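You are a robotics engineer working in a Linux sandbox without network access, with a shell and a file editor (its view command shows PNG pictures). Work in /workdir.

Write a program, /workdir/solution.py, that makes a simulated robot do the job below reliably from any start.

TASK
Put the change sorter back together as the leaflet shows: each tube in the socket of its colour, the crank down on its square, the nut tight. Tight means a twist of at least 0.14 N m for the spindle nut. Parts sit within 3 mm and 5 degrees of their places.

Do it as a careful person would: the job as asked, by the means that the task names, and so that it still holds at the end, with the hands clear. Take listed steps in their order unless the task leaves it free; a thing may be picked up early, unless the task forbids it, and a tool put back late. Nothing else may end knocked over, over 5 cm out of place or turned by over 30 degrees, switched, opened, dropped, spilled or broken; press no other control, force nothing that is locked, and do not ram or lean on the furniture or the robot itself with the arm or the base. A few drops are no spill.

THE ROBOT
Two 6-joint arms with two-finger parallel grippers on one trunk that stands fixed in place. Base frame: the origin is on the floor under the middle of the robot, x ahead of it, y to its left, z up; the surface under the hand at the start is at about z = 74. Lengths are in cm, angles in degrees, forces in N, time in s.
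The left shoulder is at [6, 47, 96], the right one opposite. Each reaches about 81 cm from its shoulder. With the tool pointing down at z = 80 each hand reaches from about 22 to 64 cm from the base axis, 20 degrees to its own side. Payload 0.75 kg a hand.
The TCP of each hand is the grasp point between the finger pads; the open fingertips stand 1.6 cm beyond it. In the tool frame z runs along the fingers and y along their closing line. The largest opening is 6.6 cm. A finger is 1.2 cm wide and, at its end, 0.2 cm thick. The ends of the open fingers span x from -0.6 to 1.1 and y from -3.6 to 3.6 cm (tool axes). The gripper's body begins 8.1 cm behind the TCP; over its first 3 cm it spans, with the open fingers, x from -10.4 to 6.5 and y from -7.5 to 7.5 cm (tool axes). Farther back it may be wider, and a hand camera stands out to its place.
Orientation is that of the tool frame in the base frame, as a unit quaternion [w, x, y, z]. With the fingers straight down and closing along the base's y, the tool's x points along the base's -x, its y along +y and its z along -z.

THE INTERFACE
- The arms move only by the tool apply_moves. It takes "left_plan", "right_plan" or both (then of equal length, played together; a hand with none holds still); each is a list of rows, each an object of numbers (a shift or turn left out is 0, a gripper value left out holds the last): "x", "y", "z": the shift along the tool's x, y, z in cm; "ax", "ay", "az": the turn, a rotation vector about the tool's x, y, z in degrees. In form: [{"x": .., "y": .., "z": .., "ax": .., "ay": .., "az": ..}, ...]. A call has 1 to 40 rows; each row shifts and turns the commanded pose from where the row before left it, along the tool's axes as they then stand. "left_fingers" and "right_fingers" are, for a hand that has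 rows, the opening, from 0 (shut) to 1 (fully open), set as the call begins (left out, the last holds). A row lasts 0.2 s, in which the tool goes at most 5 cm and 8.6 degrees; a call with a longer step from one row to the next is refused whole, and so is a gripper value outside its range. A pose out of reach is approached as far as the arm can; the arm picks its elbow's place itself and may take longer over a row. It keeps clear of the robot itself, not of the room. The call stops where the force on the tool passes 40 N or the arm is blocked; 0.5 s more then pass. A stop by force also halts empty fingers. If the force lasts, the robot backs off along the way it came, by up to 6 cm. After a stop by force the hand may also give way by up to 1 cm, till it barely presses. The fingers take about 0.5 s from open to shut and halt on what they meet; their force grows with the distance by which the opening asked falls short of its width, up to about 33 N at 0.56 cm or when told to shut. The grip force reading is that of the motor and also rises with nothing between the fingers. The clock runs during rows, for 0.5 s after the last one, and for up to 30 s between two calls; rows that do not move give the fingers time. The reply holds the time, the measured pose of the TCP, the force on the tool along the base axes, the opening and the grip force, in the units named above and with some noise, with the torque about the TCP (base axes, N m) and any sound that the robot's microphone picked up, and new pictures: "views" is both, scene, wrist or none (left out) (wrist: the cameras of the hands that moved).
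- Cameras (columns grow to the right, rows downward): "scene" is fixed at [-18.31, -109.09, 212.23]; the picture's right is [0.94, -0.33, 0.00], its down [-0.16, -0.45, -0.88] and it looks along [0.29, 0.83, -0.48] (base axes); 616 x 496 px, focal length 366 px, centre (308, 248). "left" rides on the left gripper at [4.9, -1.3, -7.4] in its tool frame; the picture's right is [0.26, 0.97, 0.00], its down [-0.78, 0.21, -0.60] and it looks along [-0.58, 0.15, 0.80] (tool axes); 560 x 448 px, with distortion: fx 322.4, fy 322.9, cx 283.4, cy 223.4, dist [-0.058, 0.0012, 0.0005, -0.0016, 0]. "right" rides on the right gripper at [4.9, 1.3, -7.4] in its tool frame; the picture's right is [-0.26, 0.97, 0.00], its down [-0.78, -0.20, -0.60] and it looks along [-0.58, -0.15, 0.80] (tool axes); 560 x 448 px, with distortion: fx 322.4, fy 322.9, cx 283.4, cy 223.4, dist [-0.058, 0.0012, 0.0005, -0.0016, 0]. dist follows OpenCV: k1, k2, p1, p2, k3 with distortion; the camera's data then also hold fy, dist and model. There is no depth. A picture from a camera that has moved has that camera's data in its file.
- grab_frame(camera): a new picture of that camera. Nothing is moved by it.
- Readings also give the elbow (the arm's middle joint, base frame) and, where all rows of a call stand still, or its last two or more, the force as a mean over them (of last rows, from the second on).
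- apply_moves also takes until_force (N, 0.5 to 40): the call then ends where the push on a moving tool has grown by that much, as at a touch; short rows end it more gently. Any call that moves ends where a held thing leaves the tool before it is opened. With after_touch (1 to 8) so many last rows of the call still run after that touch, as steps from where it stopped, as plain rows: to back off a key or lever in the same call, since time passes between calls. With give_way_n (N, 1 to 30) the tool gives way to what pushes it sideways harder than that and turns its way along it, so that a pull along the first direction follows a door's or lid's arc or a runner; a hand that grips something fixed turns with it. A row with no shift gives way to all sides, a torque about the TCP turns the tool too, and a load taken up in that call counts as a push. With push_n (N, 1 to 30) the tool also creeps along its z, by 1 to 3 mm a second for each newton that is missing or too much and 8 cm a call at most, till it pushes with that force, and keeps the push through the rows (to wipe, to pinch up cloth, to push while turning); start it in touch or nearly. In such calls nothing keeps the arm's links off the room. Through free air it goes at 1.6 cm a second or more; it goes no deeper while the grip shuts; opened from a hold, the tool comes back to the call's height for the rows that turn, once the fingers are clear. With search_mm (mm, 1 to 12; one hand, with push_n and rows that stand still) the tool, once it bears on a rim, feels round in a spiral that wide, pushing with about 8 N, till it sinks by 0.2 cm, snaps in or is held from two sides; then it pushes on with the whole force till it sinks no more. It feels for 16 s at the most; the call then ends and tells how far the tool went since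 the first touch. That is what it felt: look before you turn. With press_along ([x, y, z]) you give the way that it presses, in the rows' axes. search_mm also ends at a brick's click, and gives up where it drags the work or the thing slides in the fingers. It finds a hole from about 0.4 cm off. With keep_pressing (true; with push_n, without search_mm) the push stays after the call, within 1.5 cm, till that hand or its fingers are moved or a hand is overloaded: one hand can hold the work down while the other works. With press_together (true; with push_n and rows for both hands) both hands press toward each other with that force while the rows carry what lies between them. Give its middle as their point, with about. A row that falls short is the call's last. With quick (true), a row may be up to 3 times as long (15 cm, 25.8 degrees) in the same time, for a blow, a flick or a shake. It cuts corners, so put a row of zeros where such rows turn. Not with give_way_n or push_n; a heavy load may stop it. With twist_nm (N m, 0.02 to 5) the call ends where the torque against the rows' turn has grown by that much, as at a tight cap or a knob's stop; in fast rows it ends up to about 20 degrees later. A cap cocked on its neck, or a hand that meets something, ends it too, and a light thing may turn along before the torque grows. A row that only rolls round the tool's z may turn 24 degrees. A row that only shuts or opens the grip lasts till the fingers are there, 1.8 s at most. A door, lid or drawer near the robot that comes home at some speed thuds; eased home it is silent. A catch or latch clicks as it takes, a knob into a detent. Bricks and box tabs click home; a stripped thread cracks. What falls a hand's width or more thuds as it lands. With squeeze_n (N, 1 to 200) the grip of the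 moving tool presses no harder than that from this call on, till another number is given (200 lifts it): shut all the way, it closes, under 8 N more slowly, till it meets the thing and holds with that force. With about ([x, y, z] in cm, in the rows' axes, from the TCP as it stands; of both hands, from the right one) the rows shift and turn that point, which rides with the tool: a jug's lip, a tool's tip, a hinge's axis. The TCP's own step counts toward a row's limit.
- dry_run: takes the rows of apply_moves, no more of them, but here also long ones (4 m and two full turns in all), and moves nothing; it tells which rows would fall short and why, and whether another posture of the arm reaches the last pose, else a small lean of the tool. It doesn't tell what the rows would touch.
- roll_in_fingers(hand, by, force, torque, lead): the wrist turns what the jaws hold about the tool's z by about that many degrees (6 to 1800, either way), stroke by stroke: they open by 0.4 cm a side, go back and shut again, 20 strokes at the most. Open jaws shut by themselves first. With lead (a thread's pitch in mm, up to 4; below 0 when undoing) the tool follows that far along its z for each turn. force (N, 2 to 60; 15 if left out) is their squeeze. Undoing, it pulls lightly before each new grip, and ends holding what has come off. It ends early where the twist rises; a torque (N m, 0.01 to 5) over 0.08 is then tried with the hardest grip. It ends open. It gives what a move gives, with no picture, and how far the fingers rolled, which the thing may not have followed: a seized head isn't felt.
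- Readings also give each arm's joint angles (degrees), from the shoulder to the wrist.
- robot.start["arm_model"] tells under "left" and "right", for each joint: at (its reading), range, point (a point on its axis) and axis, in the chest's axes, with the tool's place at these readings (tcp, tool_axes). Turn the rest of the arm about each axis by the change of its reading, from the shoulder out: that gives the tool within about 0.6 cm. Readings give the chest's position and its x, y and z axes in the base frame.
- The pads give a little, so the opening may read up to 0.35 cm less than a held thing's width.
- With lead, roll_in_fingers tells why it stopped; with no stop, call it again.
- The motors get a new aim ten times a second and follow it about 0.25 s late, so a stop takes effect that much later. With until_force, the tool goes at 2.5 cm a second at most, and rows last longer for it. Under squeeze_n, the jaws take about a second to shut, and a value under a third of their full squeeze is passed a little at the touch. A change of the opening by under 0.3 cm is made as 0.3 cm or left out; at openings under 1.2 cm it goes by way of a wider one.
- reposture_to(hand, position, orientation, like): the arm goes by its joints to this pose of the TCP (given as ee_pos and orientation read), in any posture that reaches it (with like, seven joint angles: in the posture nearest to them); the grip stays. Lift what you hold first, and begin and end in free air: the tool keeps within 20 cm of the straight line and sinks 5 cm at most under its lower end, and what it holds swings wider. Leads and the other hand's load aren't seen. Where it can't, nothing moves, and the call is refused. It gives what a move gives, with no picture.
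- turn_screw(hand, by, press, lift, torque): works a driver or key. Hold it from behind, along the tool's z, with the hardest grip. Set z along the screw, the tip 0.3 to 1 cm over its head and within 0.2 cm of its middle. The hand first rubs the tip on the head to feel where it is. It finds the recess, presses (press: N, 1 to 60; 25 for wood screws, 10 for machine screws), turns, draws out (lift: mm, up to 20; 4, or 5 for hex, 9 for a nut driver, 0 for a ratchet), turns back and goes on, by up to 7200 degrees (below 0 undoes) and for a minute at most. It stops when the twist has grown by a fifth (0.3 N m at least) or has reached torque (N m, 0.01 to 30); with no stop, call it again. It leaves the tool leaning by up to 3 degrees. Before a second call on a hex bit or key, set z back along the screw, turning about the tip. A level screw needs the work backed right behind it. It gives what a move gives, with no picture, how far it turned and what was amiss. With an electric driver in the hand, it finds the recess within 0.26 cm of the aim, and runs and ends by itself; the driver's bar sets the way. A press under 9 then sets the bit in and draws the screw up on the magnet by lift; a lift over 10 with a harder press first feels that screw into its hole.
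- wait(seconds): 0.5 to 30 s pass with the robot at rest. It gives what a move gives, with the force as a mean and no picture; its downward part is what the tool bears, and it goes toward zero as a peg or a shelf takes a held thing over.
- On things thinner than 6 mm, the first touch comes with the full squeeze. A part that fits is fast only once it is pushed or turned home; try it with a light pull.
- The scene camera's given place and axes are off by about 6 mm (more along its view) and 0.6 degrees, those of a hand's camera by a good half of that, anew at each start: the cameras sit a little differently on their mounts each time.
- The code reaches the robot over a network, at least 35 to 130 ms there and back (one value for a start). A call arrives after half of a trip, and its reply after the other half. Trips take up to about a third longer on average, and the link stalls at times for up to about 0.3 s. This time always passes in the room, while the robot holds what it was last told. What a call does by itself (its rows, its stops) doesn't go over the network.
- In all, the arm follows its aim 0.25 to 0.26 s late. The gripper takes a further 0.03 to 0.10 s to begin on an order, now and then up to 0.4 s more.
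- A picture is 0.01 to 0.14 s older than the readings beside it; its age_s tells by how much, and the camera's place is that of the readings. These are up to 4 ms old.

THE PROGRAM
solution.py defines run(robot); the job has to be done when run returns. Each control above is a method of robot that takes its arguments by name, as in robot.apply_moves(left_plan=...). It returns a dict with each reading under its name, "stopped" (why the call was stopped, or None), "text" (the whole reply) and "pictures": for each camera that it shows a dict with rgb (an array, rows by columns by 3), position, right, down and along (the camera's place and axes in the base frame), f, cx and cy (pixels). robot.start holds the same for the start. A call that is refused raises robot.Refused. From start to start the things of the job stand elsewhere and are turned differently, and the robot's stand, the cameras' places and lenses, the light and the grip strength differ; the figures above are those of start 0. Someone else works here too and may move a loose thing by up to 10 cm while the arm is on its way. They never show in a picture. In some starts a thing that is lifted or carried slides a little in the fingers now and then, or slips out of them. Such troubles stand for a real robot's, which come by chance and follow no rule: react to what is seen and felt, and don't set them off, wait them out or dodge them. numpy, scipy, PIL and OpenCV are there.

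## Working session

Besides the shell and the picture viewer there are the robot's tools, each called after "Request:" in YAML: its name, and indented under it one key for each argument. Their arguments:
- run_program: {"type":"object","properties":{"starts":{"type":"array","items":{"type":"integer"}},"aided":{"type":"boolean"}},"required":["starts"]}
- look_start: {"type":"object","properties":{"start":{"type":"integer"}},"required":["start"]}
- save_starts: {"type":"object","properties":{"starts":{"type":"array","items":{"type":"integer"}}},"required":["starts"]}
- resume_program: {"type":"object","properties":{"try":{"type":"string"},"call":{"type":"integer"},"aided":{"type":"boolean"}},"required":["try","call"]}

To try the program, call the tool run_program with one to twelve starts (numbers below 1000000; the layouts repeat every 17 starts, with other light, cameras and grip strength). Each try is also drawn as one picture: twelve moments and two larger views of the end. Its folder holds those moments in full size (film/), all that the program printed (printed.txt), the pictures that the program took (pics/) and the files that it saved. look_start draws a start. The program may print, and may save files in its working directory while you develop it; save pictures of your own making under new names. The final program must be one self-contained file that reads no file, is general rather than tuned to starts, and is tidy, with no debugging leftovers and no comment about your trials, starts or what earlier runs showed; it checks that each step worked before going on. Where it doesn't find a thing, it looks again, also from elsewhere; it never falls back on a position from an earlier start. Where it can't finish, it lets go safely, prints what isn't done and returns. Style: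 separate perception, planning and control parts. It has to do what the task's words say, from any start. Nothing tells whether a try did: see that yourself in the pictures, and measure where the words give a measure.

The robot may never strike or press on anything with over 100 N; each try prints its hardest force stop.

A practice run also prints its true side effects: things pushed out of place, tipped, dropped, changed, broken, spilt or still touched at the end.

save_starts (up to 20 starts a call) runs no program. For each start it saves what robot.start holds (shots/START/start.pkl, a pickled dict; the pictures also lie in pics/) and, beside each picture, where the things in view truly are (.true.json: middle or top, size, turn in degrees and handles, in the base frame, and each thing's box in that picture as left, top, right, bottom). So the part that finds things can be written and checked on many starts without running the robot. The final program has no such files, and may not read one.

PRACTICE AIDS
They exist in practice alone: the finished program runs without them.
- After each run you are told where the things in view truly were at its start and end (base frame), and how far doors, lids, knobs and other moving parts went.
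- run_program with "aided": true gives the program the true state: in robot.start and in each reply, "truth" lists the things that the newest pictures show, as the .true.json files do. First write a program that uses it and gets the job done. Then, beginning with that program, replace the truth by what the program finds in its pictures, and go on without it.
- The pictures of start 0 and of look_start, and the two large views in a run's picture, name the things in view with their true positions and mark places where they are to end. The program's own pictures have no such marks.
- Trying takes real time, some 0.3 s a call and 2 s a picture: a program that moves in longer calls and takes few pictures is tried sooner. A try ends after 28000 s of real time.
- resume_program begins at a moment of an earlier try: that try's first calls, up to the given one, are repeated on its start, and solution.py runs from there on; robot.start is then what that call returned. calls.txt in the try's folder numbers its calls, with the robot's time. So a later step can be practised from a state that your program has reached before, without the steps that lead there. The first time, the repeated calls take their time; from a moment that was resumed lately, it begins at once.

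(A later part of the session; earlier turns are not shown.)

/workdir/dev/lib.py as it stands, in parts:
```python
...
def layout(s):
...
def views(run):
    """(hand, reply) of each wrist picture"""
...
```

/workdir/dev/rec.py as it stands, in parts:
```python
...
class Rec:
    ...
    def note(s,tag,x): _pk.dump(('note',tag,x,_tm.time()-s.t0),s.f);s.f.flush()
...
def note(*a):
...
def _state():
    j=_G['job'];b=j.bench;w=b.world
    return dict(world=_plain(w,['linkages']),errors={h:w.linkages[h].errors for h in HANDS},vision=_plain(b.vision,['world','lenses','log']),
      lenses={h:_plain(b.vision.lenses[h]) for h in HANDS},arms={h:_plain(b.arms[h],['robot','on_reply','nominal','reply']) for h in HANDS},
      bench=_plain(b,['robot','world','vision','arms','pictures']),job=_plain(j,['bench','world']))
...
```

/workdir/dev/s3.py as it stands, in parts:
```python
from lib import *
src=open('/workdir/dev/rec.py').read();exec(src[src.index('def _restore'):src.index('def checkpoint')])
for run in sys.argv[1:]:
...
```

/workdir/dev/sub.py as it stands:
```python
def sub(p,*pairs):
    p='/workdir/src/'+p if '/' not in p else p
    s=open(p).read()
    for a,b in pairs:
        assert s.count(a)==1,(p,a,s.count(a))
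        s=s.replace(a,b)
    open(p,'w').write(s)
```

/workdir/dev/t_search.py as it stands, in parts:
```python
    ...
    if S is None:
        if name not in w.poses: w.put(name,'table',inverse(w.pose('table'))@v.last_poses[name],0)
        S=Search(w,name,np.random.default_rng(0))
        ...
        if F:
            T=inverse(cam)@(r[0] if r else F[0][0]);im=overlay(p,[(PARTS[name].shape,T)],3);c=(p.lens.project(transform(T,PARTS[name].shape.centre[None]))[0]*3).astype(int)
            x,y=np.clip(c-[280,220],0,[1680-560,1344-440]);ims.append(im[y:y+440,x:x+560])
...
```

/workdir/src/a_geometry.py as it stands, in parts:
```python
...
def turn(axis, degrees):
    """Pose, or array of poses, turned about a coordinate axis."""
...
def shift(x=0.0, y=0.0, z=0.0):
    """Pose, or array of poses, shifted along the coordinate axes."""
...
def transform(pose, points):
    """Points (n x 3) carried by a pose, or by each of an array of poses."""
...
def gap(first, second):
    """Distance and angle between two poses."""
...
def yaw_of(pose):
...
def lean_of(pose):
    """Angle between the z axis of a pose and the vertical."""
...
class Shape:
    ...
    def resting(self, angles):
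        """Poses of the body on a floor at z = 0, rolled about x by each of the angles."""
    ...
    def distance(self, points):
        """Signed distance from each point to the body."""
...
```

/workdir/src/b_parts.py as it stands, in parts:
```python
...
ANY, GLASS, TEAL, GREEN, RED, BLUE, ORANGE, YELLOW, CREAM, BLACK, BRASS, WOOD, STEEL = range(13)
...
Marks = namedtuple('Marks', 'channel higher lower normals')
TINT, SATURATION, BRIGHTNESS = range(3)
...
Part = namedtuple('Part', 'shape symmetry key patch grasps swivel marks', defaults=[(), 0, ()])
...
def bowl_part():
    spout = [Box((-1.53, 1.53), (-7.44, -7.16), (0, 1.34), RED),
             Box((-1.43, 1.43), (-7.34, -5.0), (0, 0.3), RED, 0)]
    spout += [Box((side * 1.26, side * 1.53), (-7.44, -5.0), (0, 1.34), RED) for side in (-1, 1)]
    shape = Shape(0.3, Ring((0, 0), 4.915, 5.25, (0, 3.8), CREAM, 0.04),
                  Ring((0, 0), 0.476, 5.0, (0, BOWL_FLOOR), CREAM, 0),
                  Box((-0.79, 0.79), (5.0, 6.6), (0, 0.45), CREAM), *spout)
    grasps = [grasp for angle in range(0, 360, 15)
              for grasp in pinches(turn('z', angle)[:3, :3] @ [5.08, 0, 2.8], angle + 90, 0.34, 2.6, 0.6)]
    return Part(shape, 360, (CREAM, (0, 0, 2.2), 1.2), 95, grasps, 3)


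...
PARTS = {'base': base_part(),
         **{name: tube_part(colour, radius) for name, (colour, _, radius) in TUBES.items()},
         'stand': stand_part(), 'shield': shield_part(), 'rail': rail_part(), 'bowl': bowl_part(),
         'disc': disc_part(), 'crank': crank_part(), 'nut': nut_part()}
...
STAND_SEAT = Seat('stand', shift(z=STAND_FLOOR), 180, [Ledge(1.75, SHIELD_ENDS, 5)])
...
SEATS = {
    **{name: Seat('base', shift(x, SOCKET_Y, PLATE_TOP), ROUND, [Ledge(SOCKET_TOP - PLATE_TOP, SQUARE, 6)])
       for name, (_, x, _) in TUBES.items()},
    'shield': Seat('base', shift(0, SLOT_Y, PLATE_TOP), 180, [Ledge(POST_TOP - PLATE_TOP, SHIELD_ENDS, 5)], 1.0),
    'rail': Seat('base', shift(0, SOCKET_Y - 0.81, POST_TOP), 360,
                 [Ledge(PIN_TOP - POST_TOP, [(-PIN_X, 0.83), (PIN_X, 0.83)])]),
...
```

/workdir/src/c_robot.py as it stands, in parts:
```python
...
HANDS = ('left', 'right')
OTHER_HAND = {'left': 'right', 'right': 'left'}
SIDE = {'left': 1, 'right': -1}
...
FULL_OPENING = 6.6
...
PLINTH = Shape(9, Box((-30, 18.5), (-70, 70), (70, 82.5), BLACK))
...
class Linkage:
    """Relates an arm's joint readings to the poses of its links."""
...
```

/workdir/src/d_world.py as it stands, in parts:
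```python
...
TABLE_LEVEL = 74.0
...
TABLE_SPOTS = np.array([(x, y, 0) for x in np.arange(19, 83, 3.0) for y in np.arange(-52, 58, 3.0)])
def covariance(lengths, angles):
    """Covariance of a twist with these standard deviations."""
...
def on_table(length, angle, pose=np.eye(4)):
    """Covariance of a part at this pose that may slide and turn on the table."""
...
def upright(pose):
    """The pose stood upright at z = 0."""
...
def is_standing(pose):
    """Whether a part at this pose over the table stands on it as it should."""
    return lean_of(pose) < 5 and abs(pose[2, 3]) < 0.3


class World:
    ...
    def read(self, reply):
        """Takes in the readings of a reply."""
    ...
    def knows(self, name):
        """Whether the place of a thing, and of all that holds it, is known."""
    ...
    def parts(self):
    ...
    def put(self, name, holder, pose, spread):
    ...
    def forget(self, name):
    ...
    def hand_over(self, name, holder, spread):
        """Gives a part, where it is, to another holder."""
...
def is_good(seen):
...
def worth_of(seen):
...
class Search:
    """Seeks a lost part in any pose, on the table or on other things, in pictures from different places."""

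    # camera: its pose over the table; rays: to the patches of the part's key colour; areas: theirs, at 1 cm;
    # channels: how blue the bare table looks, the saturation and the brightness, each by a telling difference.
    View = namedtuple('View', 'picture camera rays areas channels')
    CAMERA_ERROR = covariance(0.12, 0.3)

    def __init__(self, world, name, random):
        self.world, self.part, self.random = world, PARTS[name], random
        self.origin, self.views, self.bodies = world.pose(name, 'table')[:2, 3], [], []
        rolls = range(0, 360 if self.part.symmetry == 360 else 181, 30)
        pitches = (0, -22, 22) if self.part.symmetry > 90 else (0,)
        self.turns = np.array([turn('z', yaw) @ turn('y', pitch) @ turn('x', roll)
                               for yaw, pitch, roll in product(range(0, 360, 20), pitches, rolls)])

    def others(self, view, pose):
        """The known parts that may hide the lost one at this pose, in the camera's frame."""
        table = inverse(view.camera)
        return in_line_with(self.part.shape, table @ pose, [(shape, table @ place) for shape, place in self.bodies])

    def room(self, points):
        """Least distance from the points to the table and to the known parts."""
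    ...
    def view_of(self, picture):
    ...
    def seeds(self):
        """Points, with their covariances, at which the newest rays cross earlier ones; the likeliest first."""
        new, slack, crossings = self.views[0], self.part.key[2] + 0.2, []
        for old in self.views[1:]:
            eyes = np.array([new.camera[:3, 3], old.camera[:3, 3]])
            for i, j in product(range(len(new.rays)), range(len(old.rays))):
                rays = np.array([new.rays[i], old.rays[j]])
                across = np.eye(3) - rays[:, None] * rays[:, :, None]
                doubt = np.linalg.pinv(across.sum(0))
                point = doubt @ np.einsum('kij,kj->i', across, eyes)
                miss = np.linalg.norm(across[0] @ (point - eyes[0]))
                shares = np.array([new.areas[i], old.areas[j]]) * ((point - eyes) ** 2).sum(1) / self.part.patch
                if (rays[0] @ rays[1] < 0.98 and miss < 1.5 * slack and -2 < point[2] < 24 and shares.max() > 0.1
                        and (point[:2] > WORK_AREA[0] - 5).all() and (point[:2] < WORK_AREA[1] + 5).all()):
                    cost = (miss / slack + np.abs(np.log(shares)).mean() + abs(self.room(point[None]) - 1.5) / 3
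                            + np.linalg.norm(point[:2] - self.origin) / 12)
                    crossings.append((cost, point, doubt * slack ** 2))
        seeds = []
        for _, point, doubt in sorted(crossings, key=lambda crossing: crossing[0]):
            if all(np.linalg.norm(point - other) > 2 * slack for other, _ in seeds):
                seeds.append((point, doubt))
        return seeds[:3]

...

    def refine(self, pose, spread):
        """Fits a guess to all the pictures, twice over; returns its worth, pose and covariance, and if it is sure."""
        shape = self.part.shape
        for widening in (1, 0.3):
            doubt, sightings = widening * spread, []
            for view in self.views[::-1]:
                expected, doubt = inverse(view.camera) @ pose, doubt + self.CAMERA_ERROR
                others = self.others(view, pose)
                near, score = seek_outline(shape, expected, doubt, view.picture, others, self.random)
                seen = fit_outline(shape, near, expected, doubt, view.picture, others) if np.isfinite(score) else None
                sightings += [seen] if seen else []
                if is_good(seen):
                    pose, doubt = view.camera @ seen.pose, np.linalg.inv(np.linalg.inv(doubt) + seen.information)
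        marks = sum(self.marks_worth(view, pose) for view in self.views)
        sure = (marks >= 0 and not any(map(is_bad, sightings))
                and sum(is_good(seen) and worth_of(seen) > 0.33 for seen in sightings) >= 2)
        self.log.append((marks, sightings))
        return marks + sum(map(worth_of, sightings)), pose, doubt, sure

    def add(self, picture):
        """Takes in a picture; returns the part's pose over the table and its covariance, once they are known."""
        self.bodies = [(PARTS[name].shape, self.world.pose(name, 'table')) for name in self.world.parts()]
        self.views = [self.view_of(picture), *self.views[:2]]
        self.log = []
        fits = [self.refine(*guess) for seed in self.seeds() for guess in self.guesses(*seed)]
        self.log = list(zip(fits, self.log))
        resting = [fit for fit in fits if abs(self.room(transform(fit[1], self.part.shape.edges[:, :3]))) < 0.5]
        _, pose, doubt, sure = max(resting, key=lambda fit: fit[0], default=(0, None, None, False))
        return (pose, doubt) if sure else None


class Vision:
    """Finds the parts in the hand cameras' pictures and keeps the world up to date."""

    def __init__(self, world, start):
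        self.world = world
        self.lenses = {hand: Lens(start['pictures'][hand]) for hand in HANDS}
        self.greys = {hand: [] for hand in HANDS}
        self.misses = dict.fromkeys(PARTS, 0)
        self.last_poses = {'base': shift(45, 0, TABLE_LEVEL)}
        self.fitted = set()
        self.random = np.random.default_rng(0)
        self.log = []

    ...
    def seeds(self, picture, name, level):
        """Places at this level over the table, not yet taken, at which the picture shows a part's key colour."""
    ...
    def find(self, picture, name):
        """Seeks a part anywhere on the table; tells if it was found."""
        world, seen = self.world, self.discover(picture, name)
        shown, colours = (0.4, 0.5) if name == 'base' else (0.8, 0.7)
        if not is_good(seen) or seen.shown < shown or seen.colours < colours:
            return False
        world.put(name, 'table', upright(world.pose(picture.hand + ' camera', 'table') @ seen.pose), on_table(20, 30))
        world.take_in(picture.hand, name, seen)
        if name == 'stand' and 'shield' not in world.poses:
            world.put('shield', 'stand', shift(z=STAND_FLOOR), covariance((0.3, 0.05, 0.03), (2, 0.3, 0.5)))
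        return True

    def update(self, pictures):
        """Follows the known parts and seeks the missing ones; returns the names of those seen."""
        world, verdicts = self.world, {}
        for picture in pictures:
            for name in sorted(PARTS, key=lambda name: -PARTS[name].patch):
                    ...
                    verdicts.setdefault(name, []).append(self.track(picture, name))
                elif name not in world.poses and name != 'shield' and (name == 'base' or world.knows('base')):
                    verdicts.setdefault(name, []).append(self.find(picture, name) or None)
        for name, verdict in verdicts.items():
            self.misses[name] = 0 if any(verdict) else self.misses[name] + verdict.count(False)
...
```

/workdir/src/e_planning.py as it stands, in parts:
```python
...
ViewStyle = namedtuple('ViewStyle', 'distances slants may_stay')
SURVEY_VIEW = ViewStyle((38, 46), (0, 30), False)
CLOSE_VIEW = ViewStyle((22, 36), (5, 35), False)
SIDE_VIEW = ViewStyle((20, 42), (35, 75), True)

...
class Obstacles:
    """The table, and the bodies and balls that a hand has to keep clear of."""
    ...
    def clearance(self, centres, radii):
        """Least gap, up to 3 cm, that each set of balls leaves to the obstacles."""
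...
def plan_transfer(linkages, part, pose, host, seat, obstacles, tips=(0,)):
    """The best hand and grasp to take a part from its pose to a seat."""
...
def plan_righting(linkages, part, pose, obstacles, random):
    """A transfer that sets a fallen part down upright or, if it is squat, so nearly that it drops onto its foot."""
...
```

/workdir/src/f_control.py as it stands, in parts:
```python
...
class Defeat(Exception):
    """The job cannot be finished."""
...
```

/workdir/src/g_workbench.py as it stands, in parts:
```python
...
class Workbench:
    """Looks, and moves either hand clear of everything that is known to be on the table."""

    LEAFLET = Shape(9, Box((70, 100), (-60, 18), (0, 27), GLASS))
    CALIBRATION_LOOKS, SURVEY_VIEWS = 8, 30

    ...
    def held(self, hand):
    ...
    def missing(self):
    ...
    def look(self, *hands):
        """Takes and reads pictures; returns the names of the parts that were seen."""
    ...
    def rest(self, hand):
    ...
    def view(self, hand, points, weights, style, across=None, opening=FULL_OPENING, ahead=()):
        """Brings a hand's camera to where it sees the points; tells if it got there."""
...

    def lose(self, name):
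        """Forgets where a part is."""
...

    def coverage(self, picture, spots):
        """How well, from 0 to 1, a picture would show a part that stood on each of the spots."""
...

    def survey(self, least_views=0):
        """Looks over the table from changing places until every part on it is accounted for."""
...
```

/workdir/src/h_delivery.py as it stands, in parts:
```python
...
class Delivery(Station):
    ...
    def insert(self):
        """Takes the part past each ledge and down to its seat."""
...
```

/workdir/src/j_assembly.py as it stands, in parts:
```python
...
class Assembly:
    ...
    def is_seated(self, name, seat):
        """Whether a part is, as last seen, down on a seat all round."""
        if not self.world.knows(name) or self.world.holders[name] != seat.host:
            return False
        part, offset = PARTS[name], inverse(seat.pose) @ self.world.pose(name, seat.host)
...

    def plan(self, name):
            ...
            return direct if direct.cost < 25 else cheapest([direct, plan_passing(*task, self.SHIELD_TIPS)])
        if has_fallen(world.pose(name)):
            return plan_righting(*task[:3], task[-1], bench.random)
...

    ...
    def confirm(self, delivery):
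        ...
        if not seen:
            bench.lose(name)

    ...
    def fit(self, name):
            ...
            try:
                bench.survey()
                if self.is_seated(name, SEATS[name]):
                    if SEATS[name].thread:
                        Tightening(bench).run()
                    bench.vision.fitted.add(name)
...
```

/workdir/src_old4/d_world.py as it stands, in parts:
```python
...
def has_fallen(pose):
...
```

View /workdir/v/a.png

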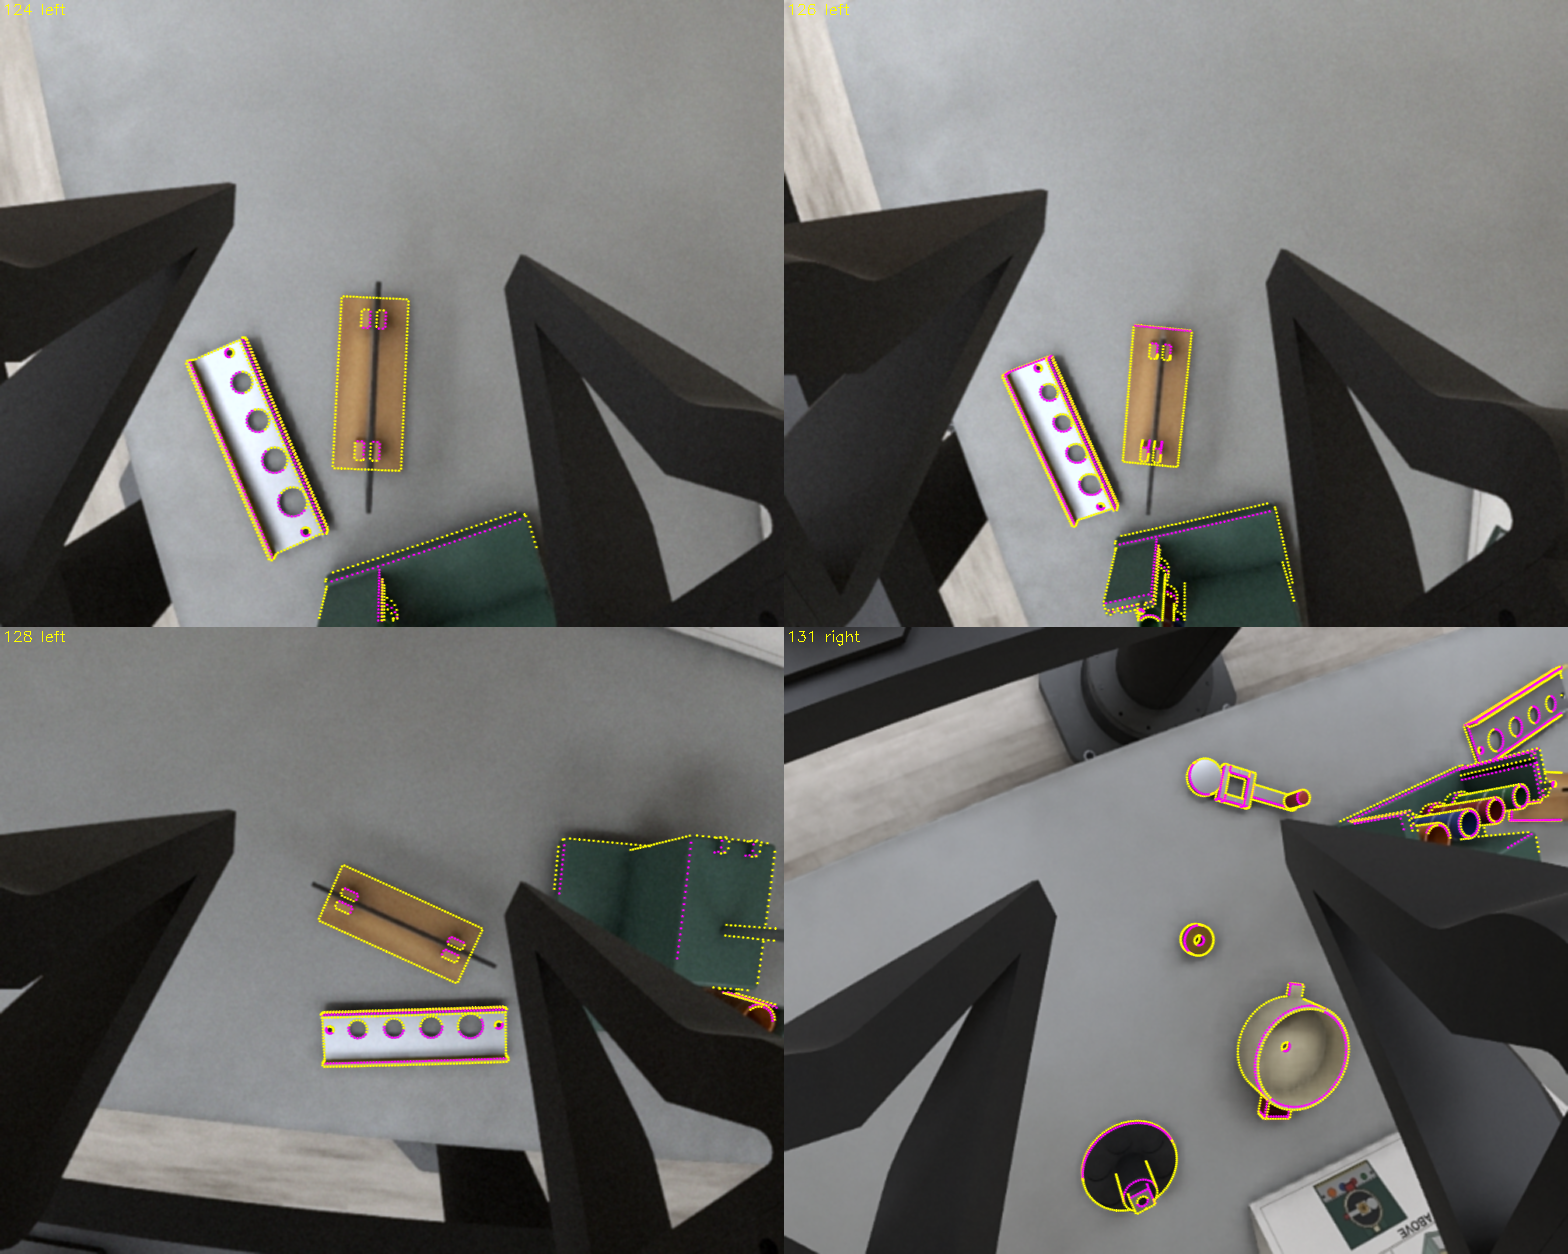

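```bash
cd /workdir && python3 - <<'E'
import sys;sys.path.insert(0,'dev')
from sub import sub
sub('b_parts.py',
("""    return Part(shape, 360, (CREAM, (0, 0, 2.2), 1.2), 95, grasps, 3)""",
"""    lip = np.array([(x, -7.3, 1.34) for x in (-1.4, -0.5, 0.5, 1.4)])
    marks = [Marks(SATURATION, lip, lip * [0, 0.5, 0.3], np.array([0, 0, 1]))]
    return Part(shape, 360, (CREAM, (0, 0, 2.2), 1.2), 95, grasps, 3, marks)"""))
sub('d_world.py',
("""        self.origin, self.views, self.bodies = world.pose(name, 'table')[:2, 3], [], []
""","""        self.seats = [SEATS[name], STAND_SEAT] if name == 'shield' else [SEATS[name]]
        self.origin = self.focus = transform(world.pose(name, 'table'), self.part.shape.centre[None])[0]
        self.views, self.bodies, self.leads = [], [], []
"""),
("np.linalg.norm(point[:2] - self.origin) / 12","np.linalg.norm((point - self.origin)[:2]) / 12"),
("""    def refine(self, pose, spread):
        \"\"\"Fits a guess to all the pictures, twice over; returns its worth, pose and covariance, and if it is sure.\"\"\"
        shape = self.part.shape
""","""    def refine(self, pose, spread, homes):
        \"\"\"Fits a guess to all the pictures, twice over.\"\"\"
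        shape = self.part.shape
"""),
("""        sure = (marks >= 0 and not any(map(is_bad, sightings))
                and sum(is_good(seen) and worth_of(seen) > 0.33 for seen in sightings) >= 2)
        self.log.append((marks, sightings))
        return marks + sum(map(worth_of, sightings)), pose, doubt, sure
""","""        worths = np.array([worth_of(seen) for seen in sightings if is_good(seen)])
        marked = marks > 0.08 or not self.part.marks or any(gap(home, pose) < (0.5,) for home in homes)
        sure = (worths > 0.36).sum() >= 2 if marked else marks >= 0 and (worths > 0.55).sum() >= 3
        self.log.append((marks, sightings))
        return self.Fit(marks + sum(map(worth_of, sightings)) + 0.03 * pose[2, 2], pose, doubt,
                        sure and not any(map(is_bad, sightings)))
"""),
("""    CAMERA_ERROR = covariance(0.12, 0.3)
""","""    Fit = namedtuple('Fit', 'worth pose doubt sure')
    CAMERA_ERROR, GUESS_ERROR = covariance(0.12, 0.3), covariance(0.3, 4)
"""))
s=open('src/d_world.py').read()
a=s.index('    def add(self, picture)');b=s.index('class Vision:')
s=s[:a]+'''    def add(self, picture):
        """Takes in a picture; returns the fit of the part, once it is sure."""
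        world = self.world
        self.bodies = [(PARTS[name].shape, world.pose(name, 'table')) for name in world.parts()]
        self.views = [self.view_of(picture), *self.views[:2]]
        homes = [world.pose(seat.host, 'table') @ seat.pose for seat in self.seats if world.knows(seat.host)]
        guesses = [(pose, self.GUESS_ERROR) for pose in homes + self.leads]
        guesses += [guess for seed in self.seeds() for guess in self.guesses(*seed)]
        self.log = []
        fits = [self.refine(*guess, homes) for guess in guesses]
        self.log = list(zip(fits, self.log))
        fits = [fit for fit in sorted(fits, key=lambda fit: -fit.worth)
                if fit.worth > 0.7 and abs(self.room(transform(fit.pose, self.part.shape.edges[:, :3]))) < 0.5]
        self.leads = [fit.pose for fit in fits[:3]]
        self.focus = transform(fits[0].pose, self.part.shape.centre[None])[0] if fits else self.origin
        return fits[0] if fits and fits[0].sure else None


'''+s[b:]
open('src/d_world.py','w').write(s)
sub('d_world.py',
("any(gap(home, pose) < (0.5,) for home in homes)","any(gap(home, pose)[0] < 0.5 for home in homes)"),
("""        self.fitted = set()
""","""        self.searches, self.fitted = {}, set()
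"""),
("""    def update(self, pictures):""","""    def retrieve(self, picture, name):
        \"\"\"Goes on with the search for a lost part; tells if it was found.\"\"\"
        fit = self.searches[name].add(picture)
        if fit:
            pose = upright(fit.pose) if is_standing(fit.pose) else fit.pose
            self.world.put(name, 'table', pose, on_table(0.3, 3, pose))
            del self.searches[name]
            note('found', name, pose[:3, 3], 'z', pose[:3, 2], 'yaw', yaw_of(pose), fit.worth)
        return bool(fit)

    def lose(self, name):
        \"\"\"Forgets where a part is; one that can be picked up may have come to lie in any pose.\"\"\"
        note('lose', name)
        world = self.world
        poses = {each: world.pose(each) for each in world.parts()}
        if name in SEATS:
            self.searches[name] = Search(world, name, self.random)
        world.forget(name)
        self.last_poses.update({each: pose for each, pose in poses.items() if not world.knows(each)})
        self.misses[name] = 0

    def update(self, pictures):"""),
("""                elif name not in world.poses and name != 'shield' and (name == 'base' or world.knows('base')):
                    verdicts.setdefault(name, []).append(self.find(picture, name) or None)
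""","""                elif name not in (*world.poses, *self.searches, 'shield') and (name == 'base' or world.knows('base')):
                    verdicts.setdefault(name, []).append(self.find(picture, name) or None)
            for name in list(self.searches) if world.knows('base') else ():
                verdicts.setdefault(name, []).append(self.retrieve(picture, name) or None)
"""),
("if name == 'stand' and 'shield' not in world.poses:","if name == 'stand' and 'shield' not in (*world.poses, *self.searches):"))
s=open('src/g_workbench.py').read()
a=s.index('    def lose(self, name)');b=s.index('    def coverage(')
s=s[:a]+s[b:]
a=s.index('    def survey(')
s=s[:a]+'''    def lose_missed(self):
        """Gives up the places of parts that are no longer seen there; of a holder before what it holds."""
        world, vision = self.world, self.vision
        for name in world.parts():
            if (world.knows(name) and vision.misses[name] >= 2 and name not in vision.fitted
                    and world.holders[name] not in HANDS):
                vision.lose(name)

    def survey(self, least_views=0):
        """Looks over the table from changing places until every part on it is accounted for."""
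        spots = TABLE_SPOTS + [0, 0, TABLE_LEVEL + 1.5]
        spots = spots[self.LEAFLET.distance(TABLE_SPOTS) > 0]
        coverage = np.zeros(len(spots))
        for count in range(self.SURVEY_VIEWS):
            self.lose_missed()
            if count >= least_views and not self.missing():
                return
            points, weights, style, across = spots, 0.3 ** coverage, SURVEY_VIEW, None
            for name, pose in self.vision.last_poses.items():
                if name in self.missing():
                    weights = np.where(np.linalg.norm(spots[:, :2] - pose[:2, 3], axis=1) < 14,
                                       13 * 0.3 ** coverage, weights)
            for search in list(self.vision.searches.values())[:count % 9 < 6 and self.world.knows('base')]:
                points = transform(self.world.pose('table'), search.likely_places(200))
                weights, style = np.ones(len(points)), SEARCH_VIEW
                across = self.world.pose(self.pictures[0].hand + ' camera')[:3, 3]
            shares = {hand: weights * np.interp(points[:, 1] * SIDE[hand], [-16, 0], [1e-6, 1]) for hand in HANDS}
            if count % 3 == 0:
                hand = max(HANDS, key=lambda hand: shares[hand].sum() / (5 if self.held(hand) else 1))
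                self.rest(OTHER_HAND[hand])
            self.view(hand, points, shares[hand], style, across, FULL_OPENING - 1.2 * (count % 2))
            self.look(hand)
            coverage += self.coverage(self.pictures[0], spots)
            if points is spots:
                coverage += 0.15 * shares[hand] / shares[hand].max()
        raise Defeat('not found: ' + ', '.join(self.missing()))
'''
s=s.replace("CALIBRATION_LOOKS, SURVEY_VIEWS = 8, 30","CALIBRATION_LOOKS, SURVEY_VIEWS = 8, 36")
open('src/g_workbench.py','w').write(s)
sub('d_world.py',("""    def others(self, view, pose):""","""    def likely_places(self, count):
        \"\"\"Points over the table, round and under the focus, at which to look for the part.\"\"\"
        return np.c_[self.random.normal(self.focus[:2], 4.5, (count, 2)), self.random.uniform(1, self.focus[2] + 2, count)]

    def others(self, view, pose):"""))
sub('e_planning.py',("SIDE_VIEW =","SEARCH_VIEW = ViewStyle((28, 40), (20, 45), False)\nSIDE_VIEW ="))
s=open('src/j_assembly.py').read().replace('bench.lose(','bench.vision.lose(');open('src/j_assembly.py','w').write(s)
sub('j_assembly.py',("""        if not self.world.knows(name) or self.world.holders[name] != seat.host:
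            return False""","""        if not (self.world.knows(name) and self.world.knows(seat.host)) or self.world.holders[name] in HANDS:
            return False"""),
("""                if self.is_seated(name, SEATS[name]):
""","""                if self.is_seated(name, SEATS[name]):
                    world.hand_over(name, SEATS[name].host, 0)
"""),
("if has_fallen(world.pose(name)):","if lean_of(world.pose(name)) > 50:"))
sub('/workdir/dev/rec.py',("['world','lenses','log']","['world','lenses','log','searches']"))
sub('/workdir/dev/t_search.py',("r[0] if r","r.pose if r"),("v.last_poses[name],0)","v.last_poses.get(name,shift(36,-14,78)),0)"))
E
cd dev; (python3 t_search.py 035_start61 shield 128 3;python3 t_search.py 035_start56 shield 118 3) & (python3 t_search.py 035_start81 shield 138 3;python3 t_search.py 031_start62 crank 260 3;python3 t_search.py 032_start48 nut 269 2;python3 t_search.py 035_start70 bowl 165 3) > /tmp/o2; wait; cat /tmp/o2
```

```text
131 left 0.1s  []
     [43.12 -0.69  1.99] z [0.01 0.01 1.  ] yaw -95 room -0.38 0.55 marks 0.00 ['0.58/0.68/0.91']
     [54.03 21.5   0.4 ] z [-0. -0.  1.] yaw 96 room 0.05 0.06 marks 0.00 ['0.97/0.21/0.17']
133 left 18.7s FOUND [array([51. , 27.9,  4.4]), array([49.6, 16. , 15.9]), array([46.9, 19.8, 23.8])]
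     [55.16 24.09  2.54] z [-0.96  0.28 -0.07] yaw -106 room -0.03 1.64 marks 0.24 ['1.00/0.70/0.99', '1.00/0.72/0.99']
     [55.15 24.13  1.34] z [-0.96  0.28  0.09] yaw -106 room -0.10 1.58 marks 0.24 ['1.00/0.65/0.99', '1.00/0.70/0.99']
     [41.9  28.05  0.38] z [ 0.93 -0.28  0.22] yaw 74 room -0.15 1.27 marks -0.09 ['0.95/0.70/0.98', '0.99/0.69/0.99']
135 left 17.4s FOUND [array([48.9, 28.1,  2.7]), array([42.8, 24. ,  3.4]), array([42.9, 24.6, -0.2])]
     [55.09 24.08  2.55] z [-0.96  0.28 -0.08] yaw -106 room -0.08 2.47 marks 0.36 ['1.00/0.70/0.99', '1.00/0.72/0.99', '1.00/0.73/0.97']
     [55.27 23.56  1.58] z [-0.94  0.28 -0.18] yaw -107 room -0.23 1.98 marks 0.24 ['0.98/0.60/0.98', '0.98/0.58/0.99', '0.90/0.64/0.97']
     [41.84 28.06  0.48] z [ 0.94 -0.28  0.21] yaw 74 room -0.09 1.95 marks -0.12 ['0.94/0.70/0.98', '0.99/0.69/0.99', '0.98/0.72/1.00']
124 left 0.1s  []
     [46.51 19.26  0.5 ] z [ 0.02 -0.04  1.  ] yaw 71 room -0.12 0.89 marks 0.00 ['0.98/0.88/0.98']
     [39.18 -4.62  2.01] z [0. 0. 1.] yaw -89 room 0.00 0.03 marks 0.00 []
126 left 17.4s FOUND [array([37.7, 16.8, -1.8]), array([46.5, 18.7,  6.3]), array([47.3,  6.3,  8.9])]
     [46.57 19.23  0.52] z [ 0.02 -0.02  1.  ] yaw 71 room -0.20 1.51 marks 0.00 ['1.00/0.89/0.98', '0.96/0.89/0.70']
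     [46.95  3.68 -4.06] z [-0.    0.32  0.95] yaw -179 room -4.14 1.35 marks 0.00 ['1.00/0.68/0.99', '1.00/0.65/1.00']
     [46.74 18.62  2.98] z [-0.95 -0.12  0.27] yaw -88 room 0.41 1.11 marks -0.04 ['1.00/0.71/0.91', '1.00/0.54/0.93']
128 left 19.4s FOUND [array([38. , 17.2, -0.9]), array([41. , 17.3,  8.1]), array([44.8, 13.7,  7.9])]
     [46.44 19.22  0.45] z [ 0.03 -0.03  1.  ] yaw 71 room -0.11 2.04 marks 0.00 ['1.00/0.88/0.98', '1.00/0.89/0.70', '0.96/0.89/0.60']
     [46.   18.47  2.58] z [-0.96 -0.13  0.26] yaw -86 room 0.34 1.79 marks -0.06 ['1.00/0.69/0.94', '1.00/0.52/0.93', '1.00/0.75/0.94']
     [45.6  18.35  1.27] z [-0.91 -0.14  0.39] yaw -84 room -0.04 1.78 marks -0.08 ['1.00/0.68/0.92', '1.00/0.55/0.89', '1.00/0.76/0.97']
144 left 0.1s  []
     [57.12 30.53  0.24] z [ 0.   -0.01  1.  ] yaw 78 room -0.17 0.78 marks 0.00 ['0.85/0.79/1.00']
     [37.57  4.3   2.01] z [ 0. -0.  1.] yaw -83 room 0.00 0.06 marks 0.00 ['0.27/0.27/0.14']
146 left 5.6s FOUND [array([48.5, 35.3, 21.6])]
     [57.12 30.49  0.24] z [ 0.01 -0.01  1.  ] yaw 78 room -0.15 1.56 marks 0.00 ['0.85/0.79/1.00', '0.86/0.82/0.99']
     [56.63 32.12 -2.25] z [-0.98  0.01  0.21] yaw -98 room -6.44 1.04 marks -0.03 ['0.70/0.54/0.86', '0.85/0.69/0.99']
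     [46.08 37.39  1.45] z [ 0.55 -0.61  0.57] yaw 83 room -4.21 1.03 marks -0.02 ['0.85/0.59/0.83', '0.72/0.63/0.99']
148 left 21.5s FOUND [array([58.1, 30.8,  4.4]), array([52.3, 10.9,  4. ]), array([59.7, 38.1,  4.4])]
     [57.11 30.52  0.19] z [0.01 0.   1.  ] yaw 78 room -0.17 2.30 marks 0.00 ['0.85/0.79/1.00', '0.86/0.82/0.99', '0.86/0.78/1.00']
     [57.54 31.23 -1.25] z [ 0.02 -0.1   0.99] yaw 80 room -2.04 2.24 marks 0.00 ['0.82/0.79/1.00', '0.84/0.77/0.99', '0.84/0.78/1.00']
     [58.11 30.41 -5.05] z [0.14 0.09 0.99] yaw 76 room -6.10 2.04 marks 0.00 ['0.72/0.81/1.00', '0.76/0.72/0.87', '0.82/0.75/1.00']
265 right 0.0s  []
     [55.7   2.   16.86] z [ 0.01 -0.    1.  ] yaw 30 room -0.00 0.03 marks 0.00 []
267 right 14.9s FOUND [array([44.7, -9.5,  1.5]), array([ 44.4, -11.3,  23.8])]
     [ 40.43 -13.55   1.67] z [-0.37  0.85 -0.38] yaw 24 room -0.17 1.17 marks 0.00 ['1.00/0.63/0.99', '1.00/0.58/0.98']
     [ 39.87 -12.14  -1.02] z [-0.07 -0.07  0.99] yaw 29 room -1.48 0.75 marks 0.00 ['1.00/0.37/1.00', '1.00/0.35/1.00']
     [ 40.64 -13.46  -1.36] z [-0.45  0.89  0.03] yaw 26 room -3.67 0.73 marks 0.00 ['1.00/0.56/0.79', '1.00/0.34/0.84']
269 right 17.1s FOUND [array([44.7, -9.6,  1.6]), array([78.3, -2.8,  5.3])]
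     [ 40.42 -13.64   1.66] z [-0.38  0.85 -0.38] yaw 24 room -0.20 1.72 marks 0.00 ['1.00/0.63/0.99', '1.00/0.58/0.97', '1.00/0.56/0.98']
     [ 40.49 -13.36  -1.15] z [-0.34  0.94 -0.07] yaw 21 room -3.39 1.44 marks 0.00 ['1.00/0.61/0.89', '1.00/0.39/0.84', '1.00/0.58/0.98']
     [ 41.69 -12.75   1.7 ] z [-0.31  0.95  0.03] yaw 19 room -2.84 1.33 marks 0.00 ['1.00/0.55/0.94', '1.00/0.32/0.82', '1.00/0.56/0.99']
275 right 0.0s  []
     [56.12 -2.57 18.61] z [-0.  0.  1.] yaw -95 room 0.06 0.03 marks 0.00 ['0.73/0.28/0.00']
277 right 8.4s FOUND [array([38.2, -6.1,  0.4]), array([36.4, -4.6,  9.7])]
     [38.21 -6.05 -0.02] z [ 0.01 -0.    1.  ] yaw -60 room 0.06 1.38 marks 0.00 ['1.00/0.76/1.00', '1.00/0.74/0.79']
     [38.23 -6.05  1.38] z [-0.01  0.   -1.  ] yaw -26 room 0.06 1.32 marks 0.00 ['1.00/0.76/1.00', '1.00/0.74/0.79']
     [36.96 -5.41  9.29] z [-0.11  0.01  0.99] yaw -176 room 7.19 0.48 marks 0.00 ['1.00/0.41/0.32', '1.00/0.61/0.53']
171 right 0.0s  []
     [39.73 -7.24 11.78] z [0. 0. 1.] yaw -174 room 0.00 0.03 marks 0.00 ['0.32/0.13/0.00']
173 right 8.0s FOUND [array([ 49.1, -25.4,   2.3])]
     [ 48.95 -25.38  -0.02] z [-0.01  0.    1.  ] yaw -87 room -0.07 1.79 marks 0.30 ['1.00/0.84/0.99', '0.41/0.82/1.00']
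     [ 49.13 -24.54  -1.19] z [ 0.08 -0.9   0.42] yaw -169 room -7.12 0.62 marks 0.28 ['1.00/0.27/0.47', '0.39/0.34/0.78']
     [ 50.19 -24.08  -2.7 ] z [ 0.2  -0.83  0.53] yaw -162 room -8.33 0.56 marks 0.29 ['1.00/0.27/0.58', '0.67/0.25/0.44']
175 right 8.4s FOUND [array([ 49.2, -25.7,   1.4])]
     [ 48.94 -25.38  -0.02] z [-0. -0.  1.] yaw -87 room -0.04 2.32 marks 0.30 ['1.00/0.84/0.99', '0.42/0.82/1.00', '0.28/0.78/1.00']
     [ 50.57 -24.02  -3.5 ] z [ 0.11 -0.83  0.55] yaw -168 room -9.01 1.00 marks 0.50 ['1.00/0.29/0.65', '0.68/0.27/0.46', '0.45/0.32/0.71']
     [ 51.72 -23.35  -4.85] z [ 0.3  -0.71  0.63] yaw -145 room -9.84 0.86 marks 0.43 ['1.00/0.31/0.65', '0.77/0.22/0.58', '0.75/0.20/0.50']
```

```bash
cd /workdir && python3 - <<'E'
import sys;sys.path.insert(0,'dev')
from sub import sub
sub('d_world.py',
("abs(pose[2, 3]) < 0.3","abs(pose[2, 3]) < 0.2"),
("Fit = namedtuple('Fit', 'worth pose doubt sure')","# host: what holds the part, if it has fallen into a seat, else the table.\n    Fit = namedtuple('Fit', 'worth pose host sure')"),
("""        marked = marks > 0.08 or not self.part.marks or any(gap(home, pose)[0] < 0.5 for home in homes)
""","""        host = next((host for host, home in homes.items()
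                     if gap(home, pose)[0] < 0.5 and lean_of(pose) < 8), 'table')
        marked = marks > 0.08 or not self.part.marks or host != 'table'
"""),
("0.03 * pose[2, 2], pose, doubt,","0.03 * pose[2, 2], pose, host,"),
("""homes = [world.pose(seat.host, 'table') @ seat.pose for seat in self.seats if world.knows(seat.host)]""",
"""homes = {seat.host: world.pose(seat.host, 'table') @ seat.pose for seat in self.seats if world.knows(seat.host)}"""),
("for pose in homes + self.leads]","for pose in (*homes.values(), *self.leads)]"),
("""            pose = upright(fit.pose) if is_standing(fit.pose) else fit.pose
            self.world.put(name, 'table', pose, on_table(0.3, 3, pose))
""","""            if fit.host == 'table' and is_standing(fit.pose):
                self.world.put(name, 'table', upright(fit.pose), on_table(0.3, 3))
            else:
                self.world.put(name, fit.host, self.world.pose('table', fit.host) @ fit.pose, covariance(0.2, 2.5))
"""),
("note('found', name, pose[:3, 3], 'z', pose[:3, 2], 'yaw', yaw_of(pose), fit.worth)","note('found', name, fit.host, fit.pose[:3, 3], 'z', fit.pose[:3, 2], 'yaw', yaw_of(fit.pose), fit.worth)"))
E
cat dev/t_plan.py dev/t_new.py
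```

```text
from lib import *
LK=[Linkage(h) for h in HANDS];rng=np.random.default_rng(0)
for s in (map(int,sys.argv[1:]) if sys.argv[1:] else range(17)):
    W=layout(s);W.pop('leaflet',None);line='%2d '%s;t0=time.time()
    for n,seat in SEATS.items():
        ob=Obstacles(74,[(PARTS[k].shape,T) for k,T in W.items() if k!=n]+[(Workbench.LEAFLET,shift(z=74)),(PLINTH,np.eye(4))])
        p=plan_transfer(LK,PARTS[n],W[n],W[seat.host],seat,ob,np.arange(-42,43,6) if n=='shield' else (0,));tag=''
        if p.cost>8 and n!='shield':
            r=plan_relay(LK,PARTS[n],W[n],W[seat.host],seat,ob,rng)
            if r.cost+2<p.cost: tag='R%s(%.0f,%.0f)%.1f '%(r.hand[0],*r.seat.pose[:2,3],r.cost);p=plan_transfer(LK,PARTS[n],shift(z=74)@r.seat.pose,W[seat.host],seat,ob)
        tg=equivalents(W[seat.host]@seat.pose,seat.turns)
        if p.hand is None: line+='| %-13s'%(n[:3]+' NONE');W[n]=tg[0];continue
        tl=180-lean_of(p.grasp.pose);tl*=-np.sign(p.grasp.pose[2,0]) if tl>1 else 1
        if lean_of(p.offset)>1: tag='T%.0f '%lean_of(p.offset)
        line+='| %-13s'%('%s %s%s%3.0f %.1f'%(n[:3],tag,p.hand[0],tl,p.cost));W[n]=tg[seat_costs(Linkage(p.hand),[p.grasp],W[seat.host],seat,ob)[0].argmin()]
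    print(line,'%.0fs'%(time.time()-t0),flush=True)
from lib import *
LK=[Linkage(h) for h in HANDS];rng=np.random.default_rng(0)
def gl(g): return 'x%.1f lean%.0f w%.1f'%(g.pose[0,3],180-lean_of(g.pose),g.width)
for s in ():
    W=layout(s);W.pop('leaflet',None)
    for n in TUBES: W[n]=W['base']@SEATS[n].pose
    ob=Obstacles(74,[(PARTS[k].shape,T) for k,T in W.items() if k!='shield']+[(Workbench.LEAFLET,shift(z=74))]);t=time.time()
    p=plan_passing(LK,PARTS['shield'],W['shield'],W['base'],SEATS['shield'],ob,Assembly.SHIELD_TIPS)
    print(s,p.cost,p.hand,time.time()-t)
    if p.hand: print('  ',gl(p.grasp),'tip',lean_of(p.offset),p.passing[0][:3,3],yaw_of(p.passing[0]),gl(p.passing[1].grasp))
W=layout(11);ob=Obstacles(74,[(PARTS[k].shape,W[k]) for k in('base','nut','stand')]+[(Workbench.LEAFLET,shift(z=74))])
for r in lying_poses(PARTS['crank'])[1:]:
    o=[]
    for xy in ((38,-14),(50,-30)):
      for yaw in range(0,360,60):
        t=time.time();p=plan_righting(LK,PARTS['crank'],shift(*xy,74)@turn('z',yaw)@r,ob,rng)
        o.append("%s%.0f/%.0f%s"%(p.hand[0],p.cost-20,lean_of(p.seat.pose),"k" if p.grasp.width>1 else "f") if p.hand else '--')
    print(lean_of(r),r[2,3].round(2),*o,time.time()-t)
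```

```bash
cd /workdir && cat > dev/t_fall.py <<'E'
from lib import *
LK=[Linkage(h) for h in HANDS];rng=np.random.default_rng(0)
def scene(s,name):
    W=layout(s);W.pop('leaflet',None);home=W[name]
    for n in SEATS:
        if n==name: break
        W[n]=W[SEATS[n].host]@SEATS[n].pose
    return W,home,Obstacles(74,[(PARTS[k].shape,T) for k,T in W.items() if k!=name]+[(Workbench.LEAFLET,shift(z=74)),(PLINTH,np.eye(4))])
def fallen(s,name,roll):
    W,home,ob=scene(s,name);sh=PARTS[name].shape
    while True:
        xy=home[:2,3]+rng.uniform(0,1)*(W['base'][:2,3]-home[:2,3])+rng.normal(0,5,2)
        T=shift(*xy,74)@turn('z',rng.uniform(0,360))@sh.resting([roll])[0]
        P=transform(T,sh.samples)
        if Obstacles(0,ob.bodies).clearance(P,0)>0 and P[:,0].min()>20: return W,T,ob
if __name__=='__main__':
  for name,roll in eval(sys.argv[1]):
    o=[];t=time.time()
    for s in list(range(17))*int(sys.argv[2]):
        W,T,ob=fallen(s,name,roll);seat=SEATS[name];task=(LK,PARTS[name],T,W[seat.host],seat,ob)
        d=plan_transfer(*task);r=plan_righting(LK,PARTS[name],T,ob,rng)
        o.append((d.cost,r.cost))
    o=np.array(o);print(name,roll,'direct %.2f right %.2f any %.2f'%(*np.isfinite(o).mean(0),np.isfinite(o).any(1).mean()),np.round(o.T,0),'%.1fs'%((time.time()-t)/len(o)),flush=True)
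E
cd dev; python3 t_fall.py "[('dime tube',90),('quarter tube',90)]" 2 & python3 t_fall.py "[('crank',90),('crank',111),('disc',126.5),('nut',90),('rail',90),('rail',180),('bowl',90),('bowl',180),('crank',180)]" 1 >/tmp/o2; wait; cat /tmp/o2
```

```text
dime tube 90 direct 0.44 right 0.59 any 0.59 [[inf inf  9.  6.  9. 13.  6. 10. inf inf inf  5.  6. inf inf inf 12. inf inf 15. inf inf 18.  6. inf  9. inf inf  7. inf inf inf  7. inf]
 [inf  4.  7.  4.  7.  5.  3.  9. inf inf inf  3.  4. inf inf inf  9. inf  6.  8. inf  7.  7.  4. inf  6. inf inf  6. inf inf  9.  3.  9.]] 0.7s
quarter tube 90 direct 0.53 right 0.68 any 0.68 [[inf inf 10. inf  8.  7. 11.  7. inf inf inf  7. inf inf  8.  7. inf inf inf inf  9. 11.  9.  7. inf inf  9.  8. 12.  6. inf  9.  8. inf]
 [ 8.  6.  6.  5.  4.  3.  7.  3. inf inf inf  3. inf inf  5.  3.  6. inf inf inf  5.  7.  5.  3.  6. inf  5.  5.  8.  3. inf  5.  4. inf]] 1.0s
crank 90 direct 0.76 right 0.94 any 0.94 [[24. 24. 23. inf 24. inf 27. 25. 32. 25. inf 24. inf 28. 24. 25. 25.]
 [23. 23. 23. 23. 23. 23. 27. 23. 23. 23. 25. 23. inf 28. 23. 24. 23.]] 3.4s
crank 111 direct 0.47 right 0.94 any 0.94 [[inf inf inf 27. 26. inf 28. inf 26. 26. inf 26. 30. inf inf inf 27.]
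 [24. 23. 26. 23. 23. 23. 25. 24. 24. 23. 24. 24. 23. 24. inf 25. 23.]] 1.7s
disc 126.5 direct 0.00 right 0.00 any 0.00 [[inf inf inf inf inf inf inf inf inf inf inf inf inf inf inf inf inf]
 [inf inf inf inf inf inf inf inf inf inf inf inf inf inf inf inf inf]] 0.1s
nut 90 direct 0.65 right 0.35 any 0.65 [[21. 19. inf 41. 28. inf 45. 30. 20. 20. inf inf inf 19. 35. 24. inf]
 [inf  3. inf  5. inf inf inf inf  4.  4. inf inf inf  4. inf  3. inf]] 2.3s
rail 90 direct 0.00 right 0.00 any 0.00 [[inf inf inf inf inf inf inf inf inf inf inf inf inf inf inf inf inf]
 [inf inf inf inf inf inf inf inf inf inf inf inf inf inf inf inf inf]] 0.1s
rail 180 direct 0.00 right 0.00 any 0.00 [[inf inf inf inf inf inf inf inf inf inf inf inf inf inf inf inf inf]
 [inf inf inf inf inf inf inf inf inf inf inf inf inf inf inf inf inf]] 0.0s
bowl 90 direct 0.29 right 0.59 any 0.59 [[ 2. inf  5. inf  3.  5. inf inf inf inf inf inf inf inf inf inf  4.]
 [ 2. inf  2. inf  1.  4. inf  1.  4. inf inf  3.  3. inf  3. inf  2.]] 8.3s
bowl 180 direct 0.00 right 0.00 any 0.00 [[inf inf inf inf inf inf inf inf inf inf inf inf inf inf inf inf inf]
 [inf inf inf inf inf inf inf inf inf inf inf inf inf inf inf inf inf]] 0.0s
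crank 180 direct 0.00 right 0.00 any 0.00 [[inf inf inf inf inf inf inf inf inf inf inf inf inf inf inf inf inf]
 [inf inf inf inf inf inf inf inf inf inf inf inf inf inf inf inf inf]] 0.0s
```

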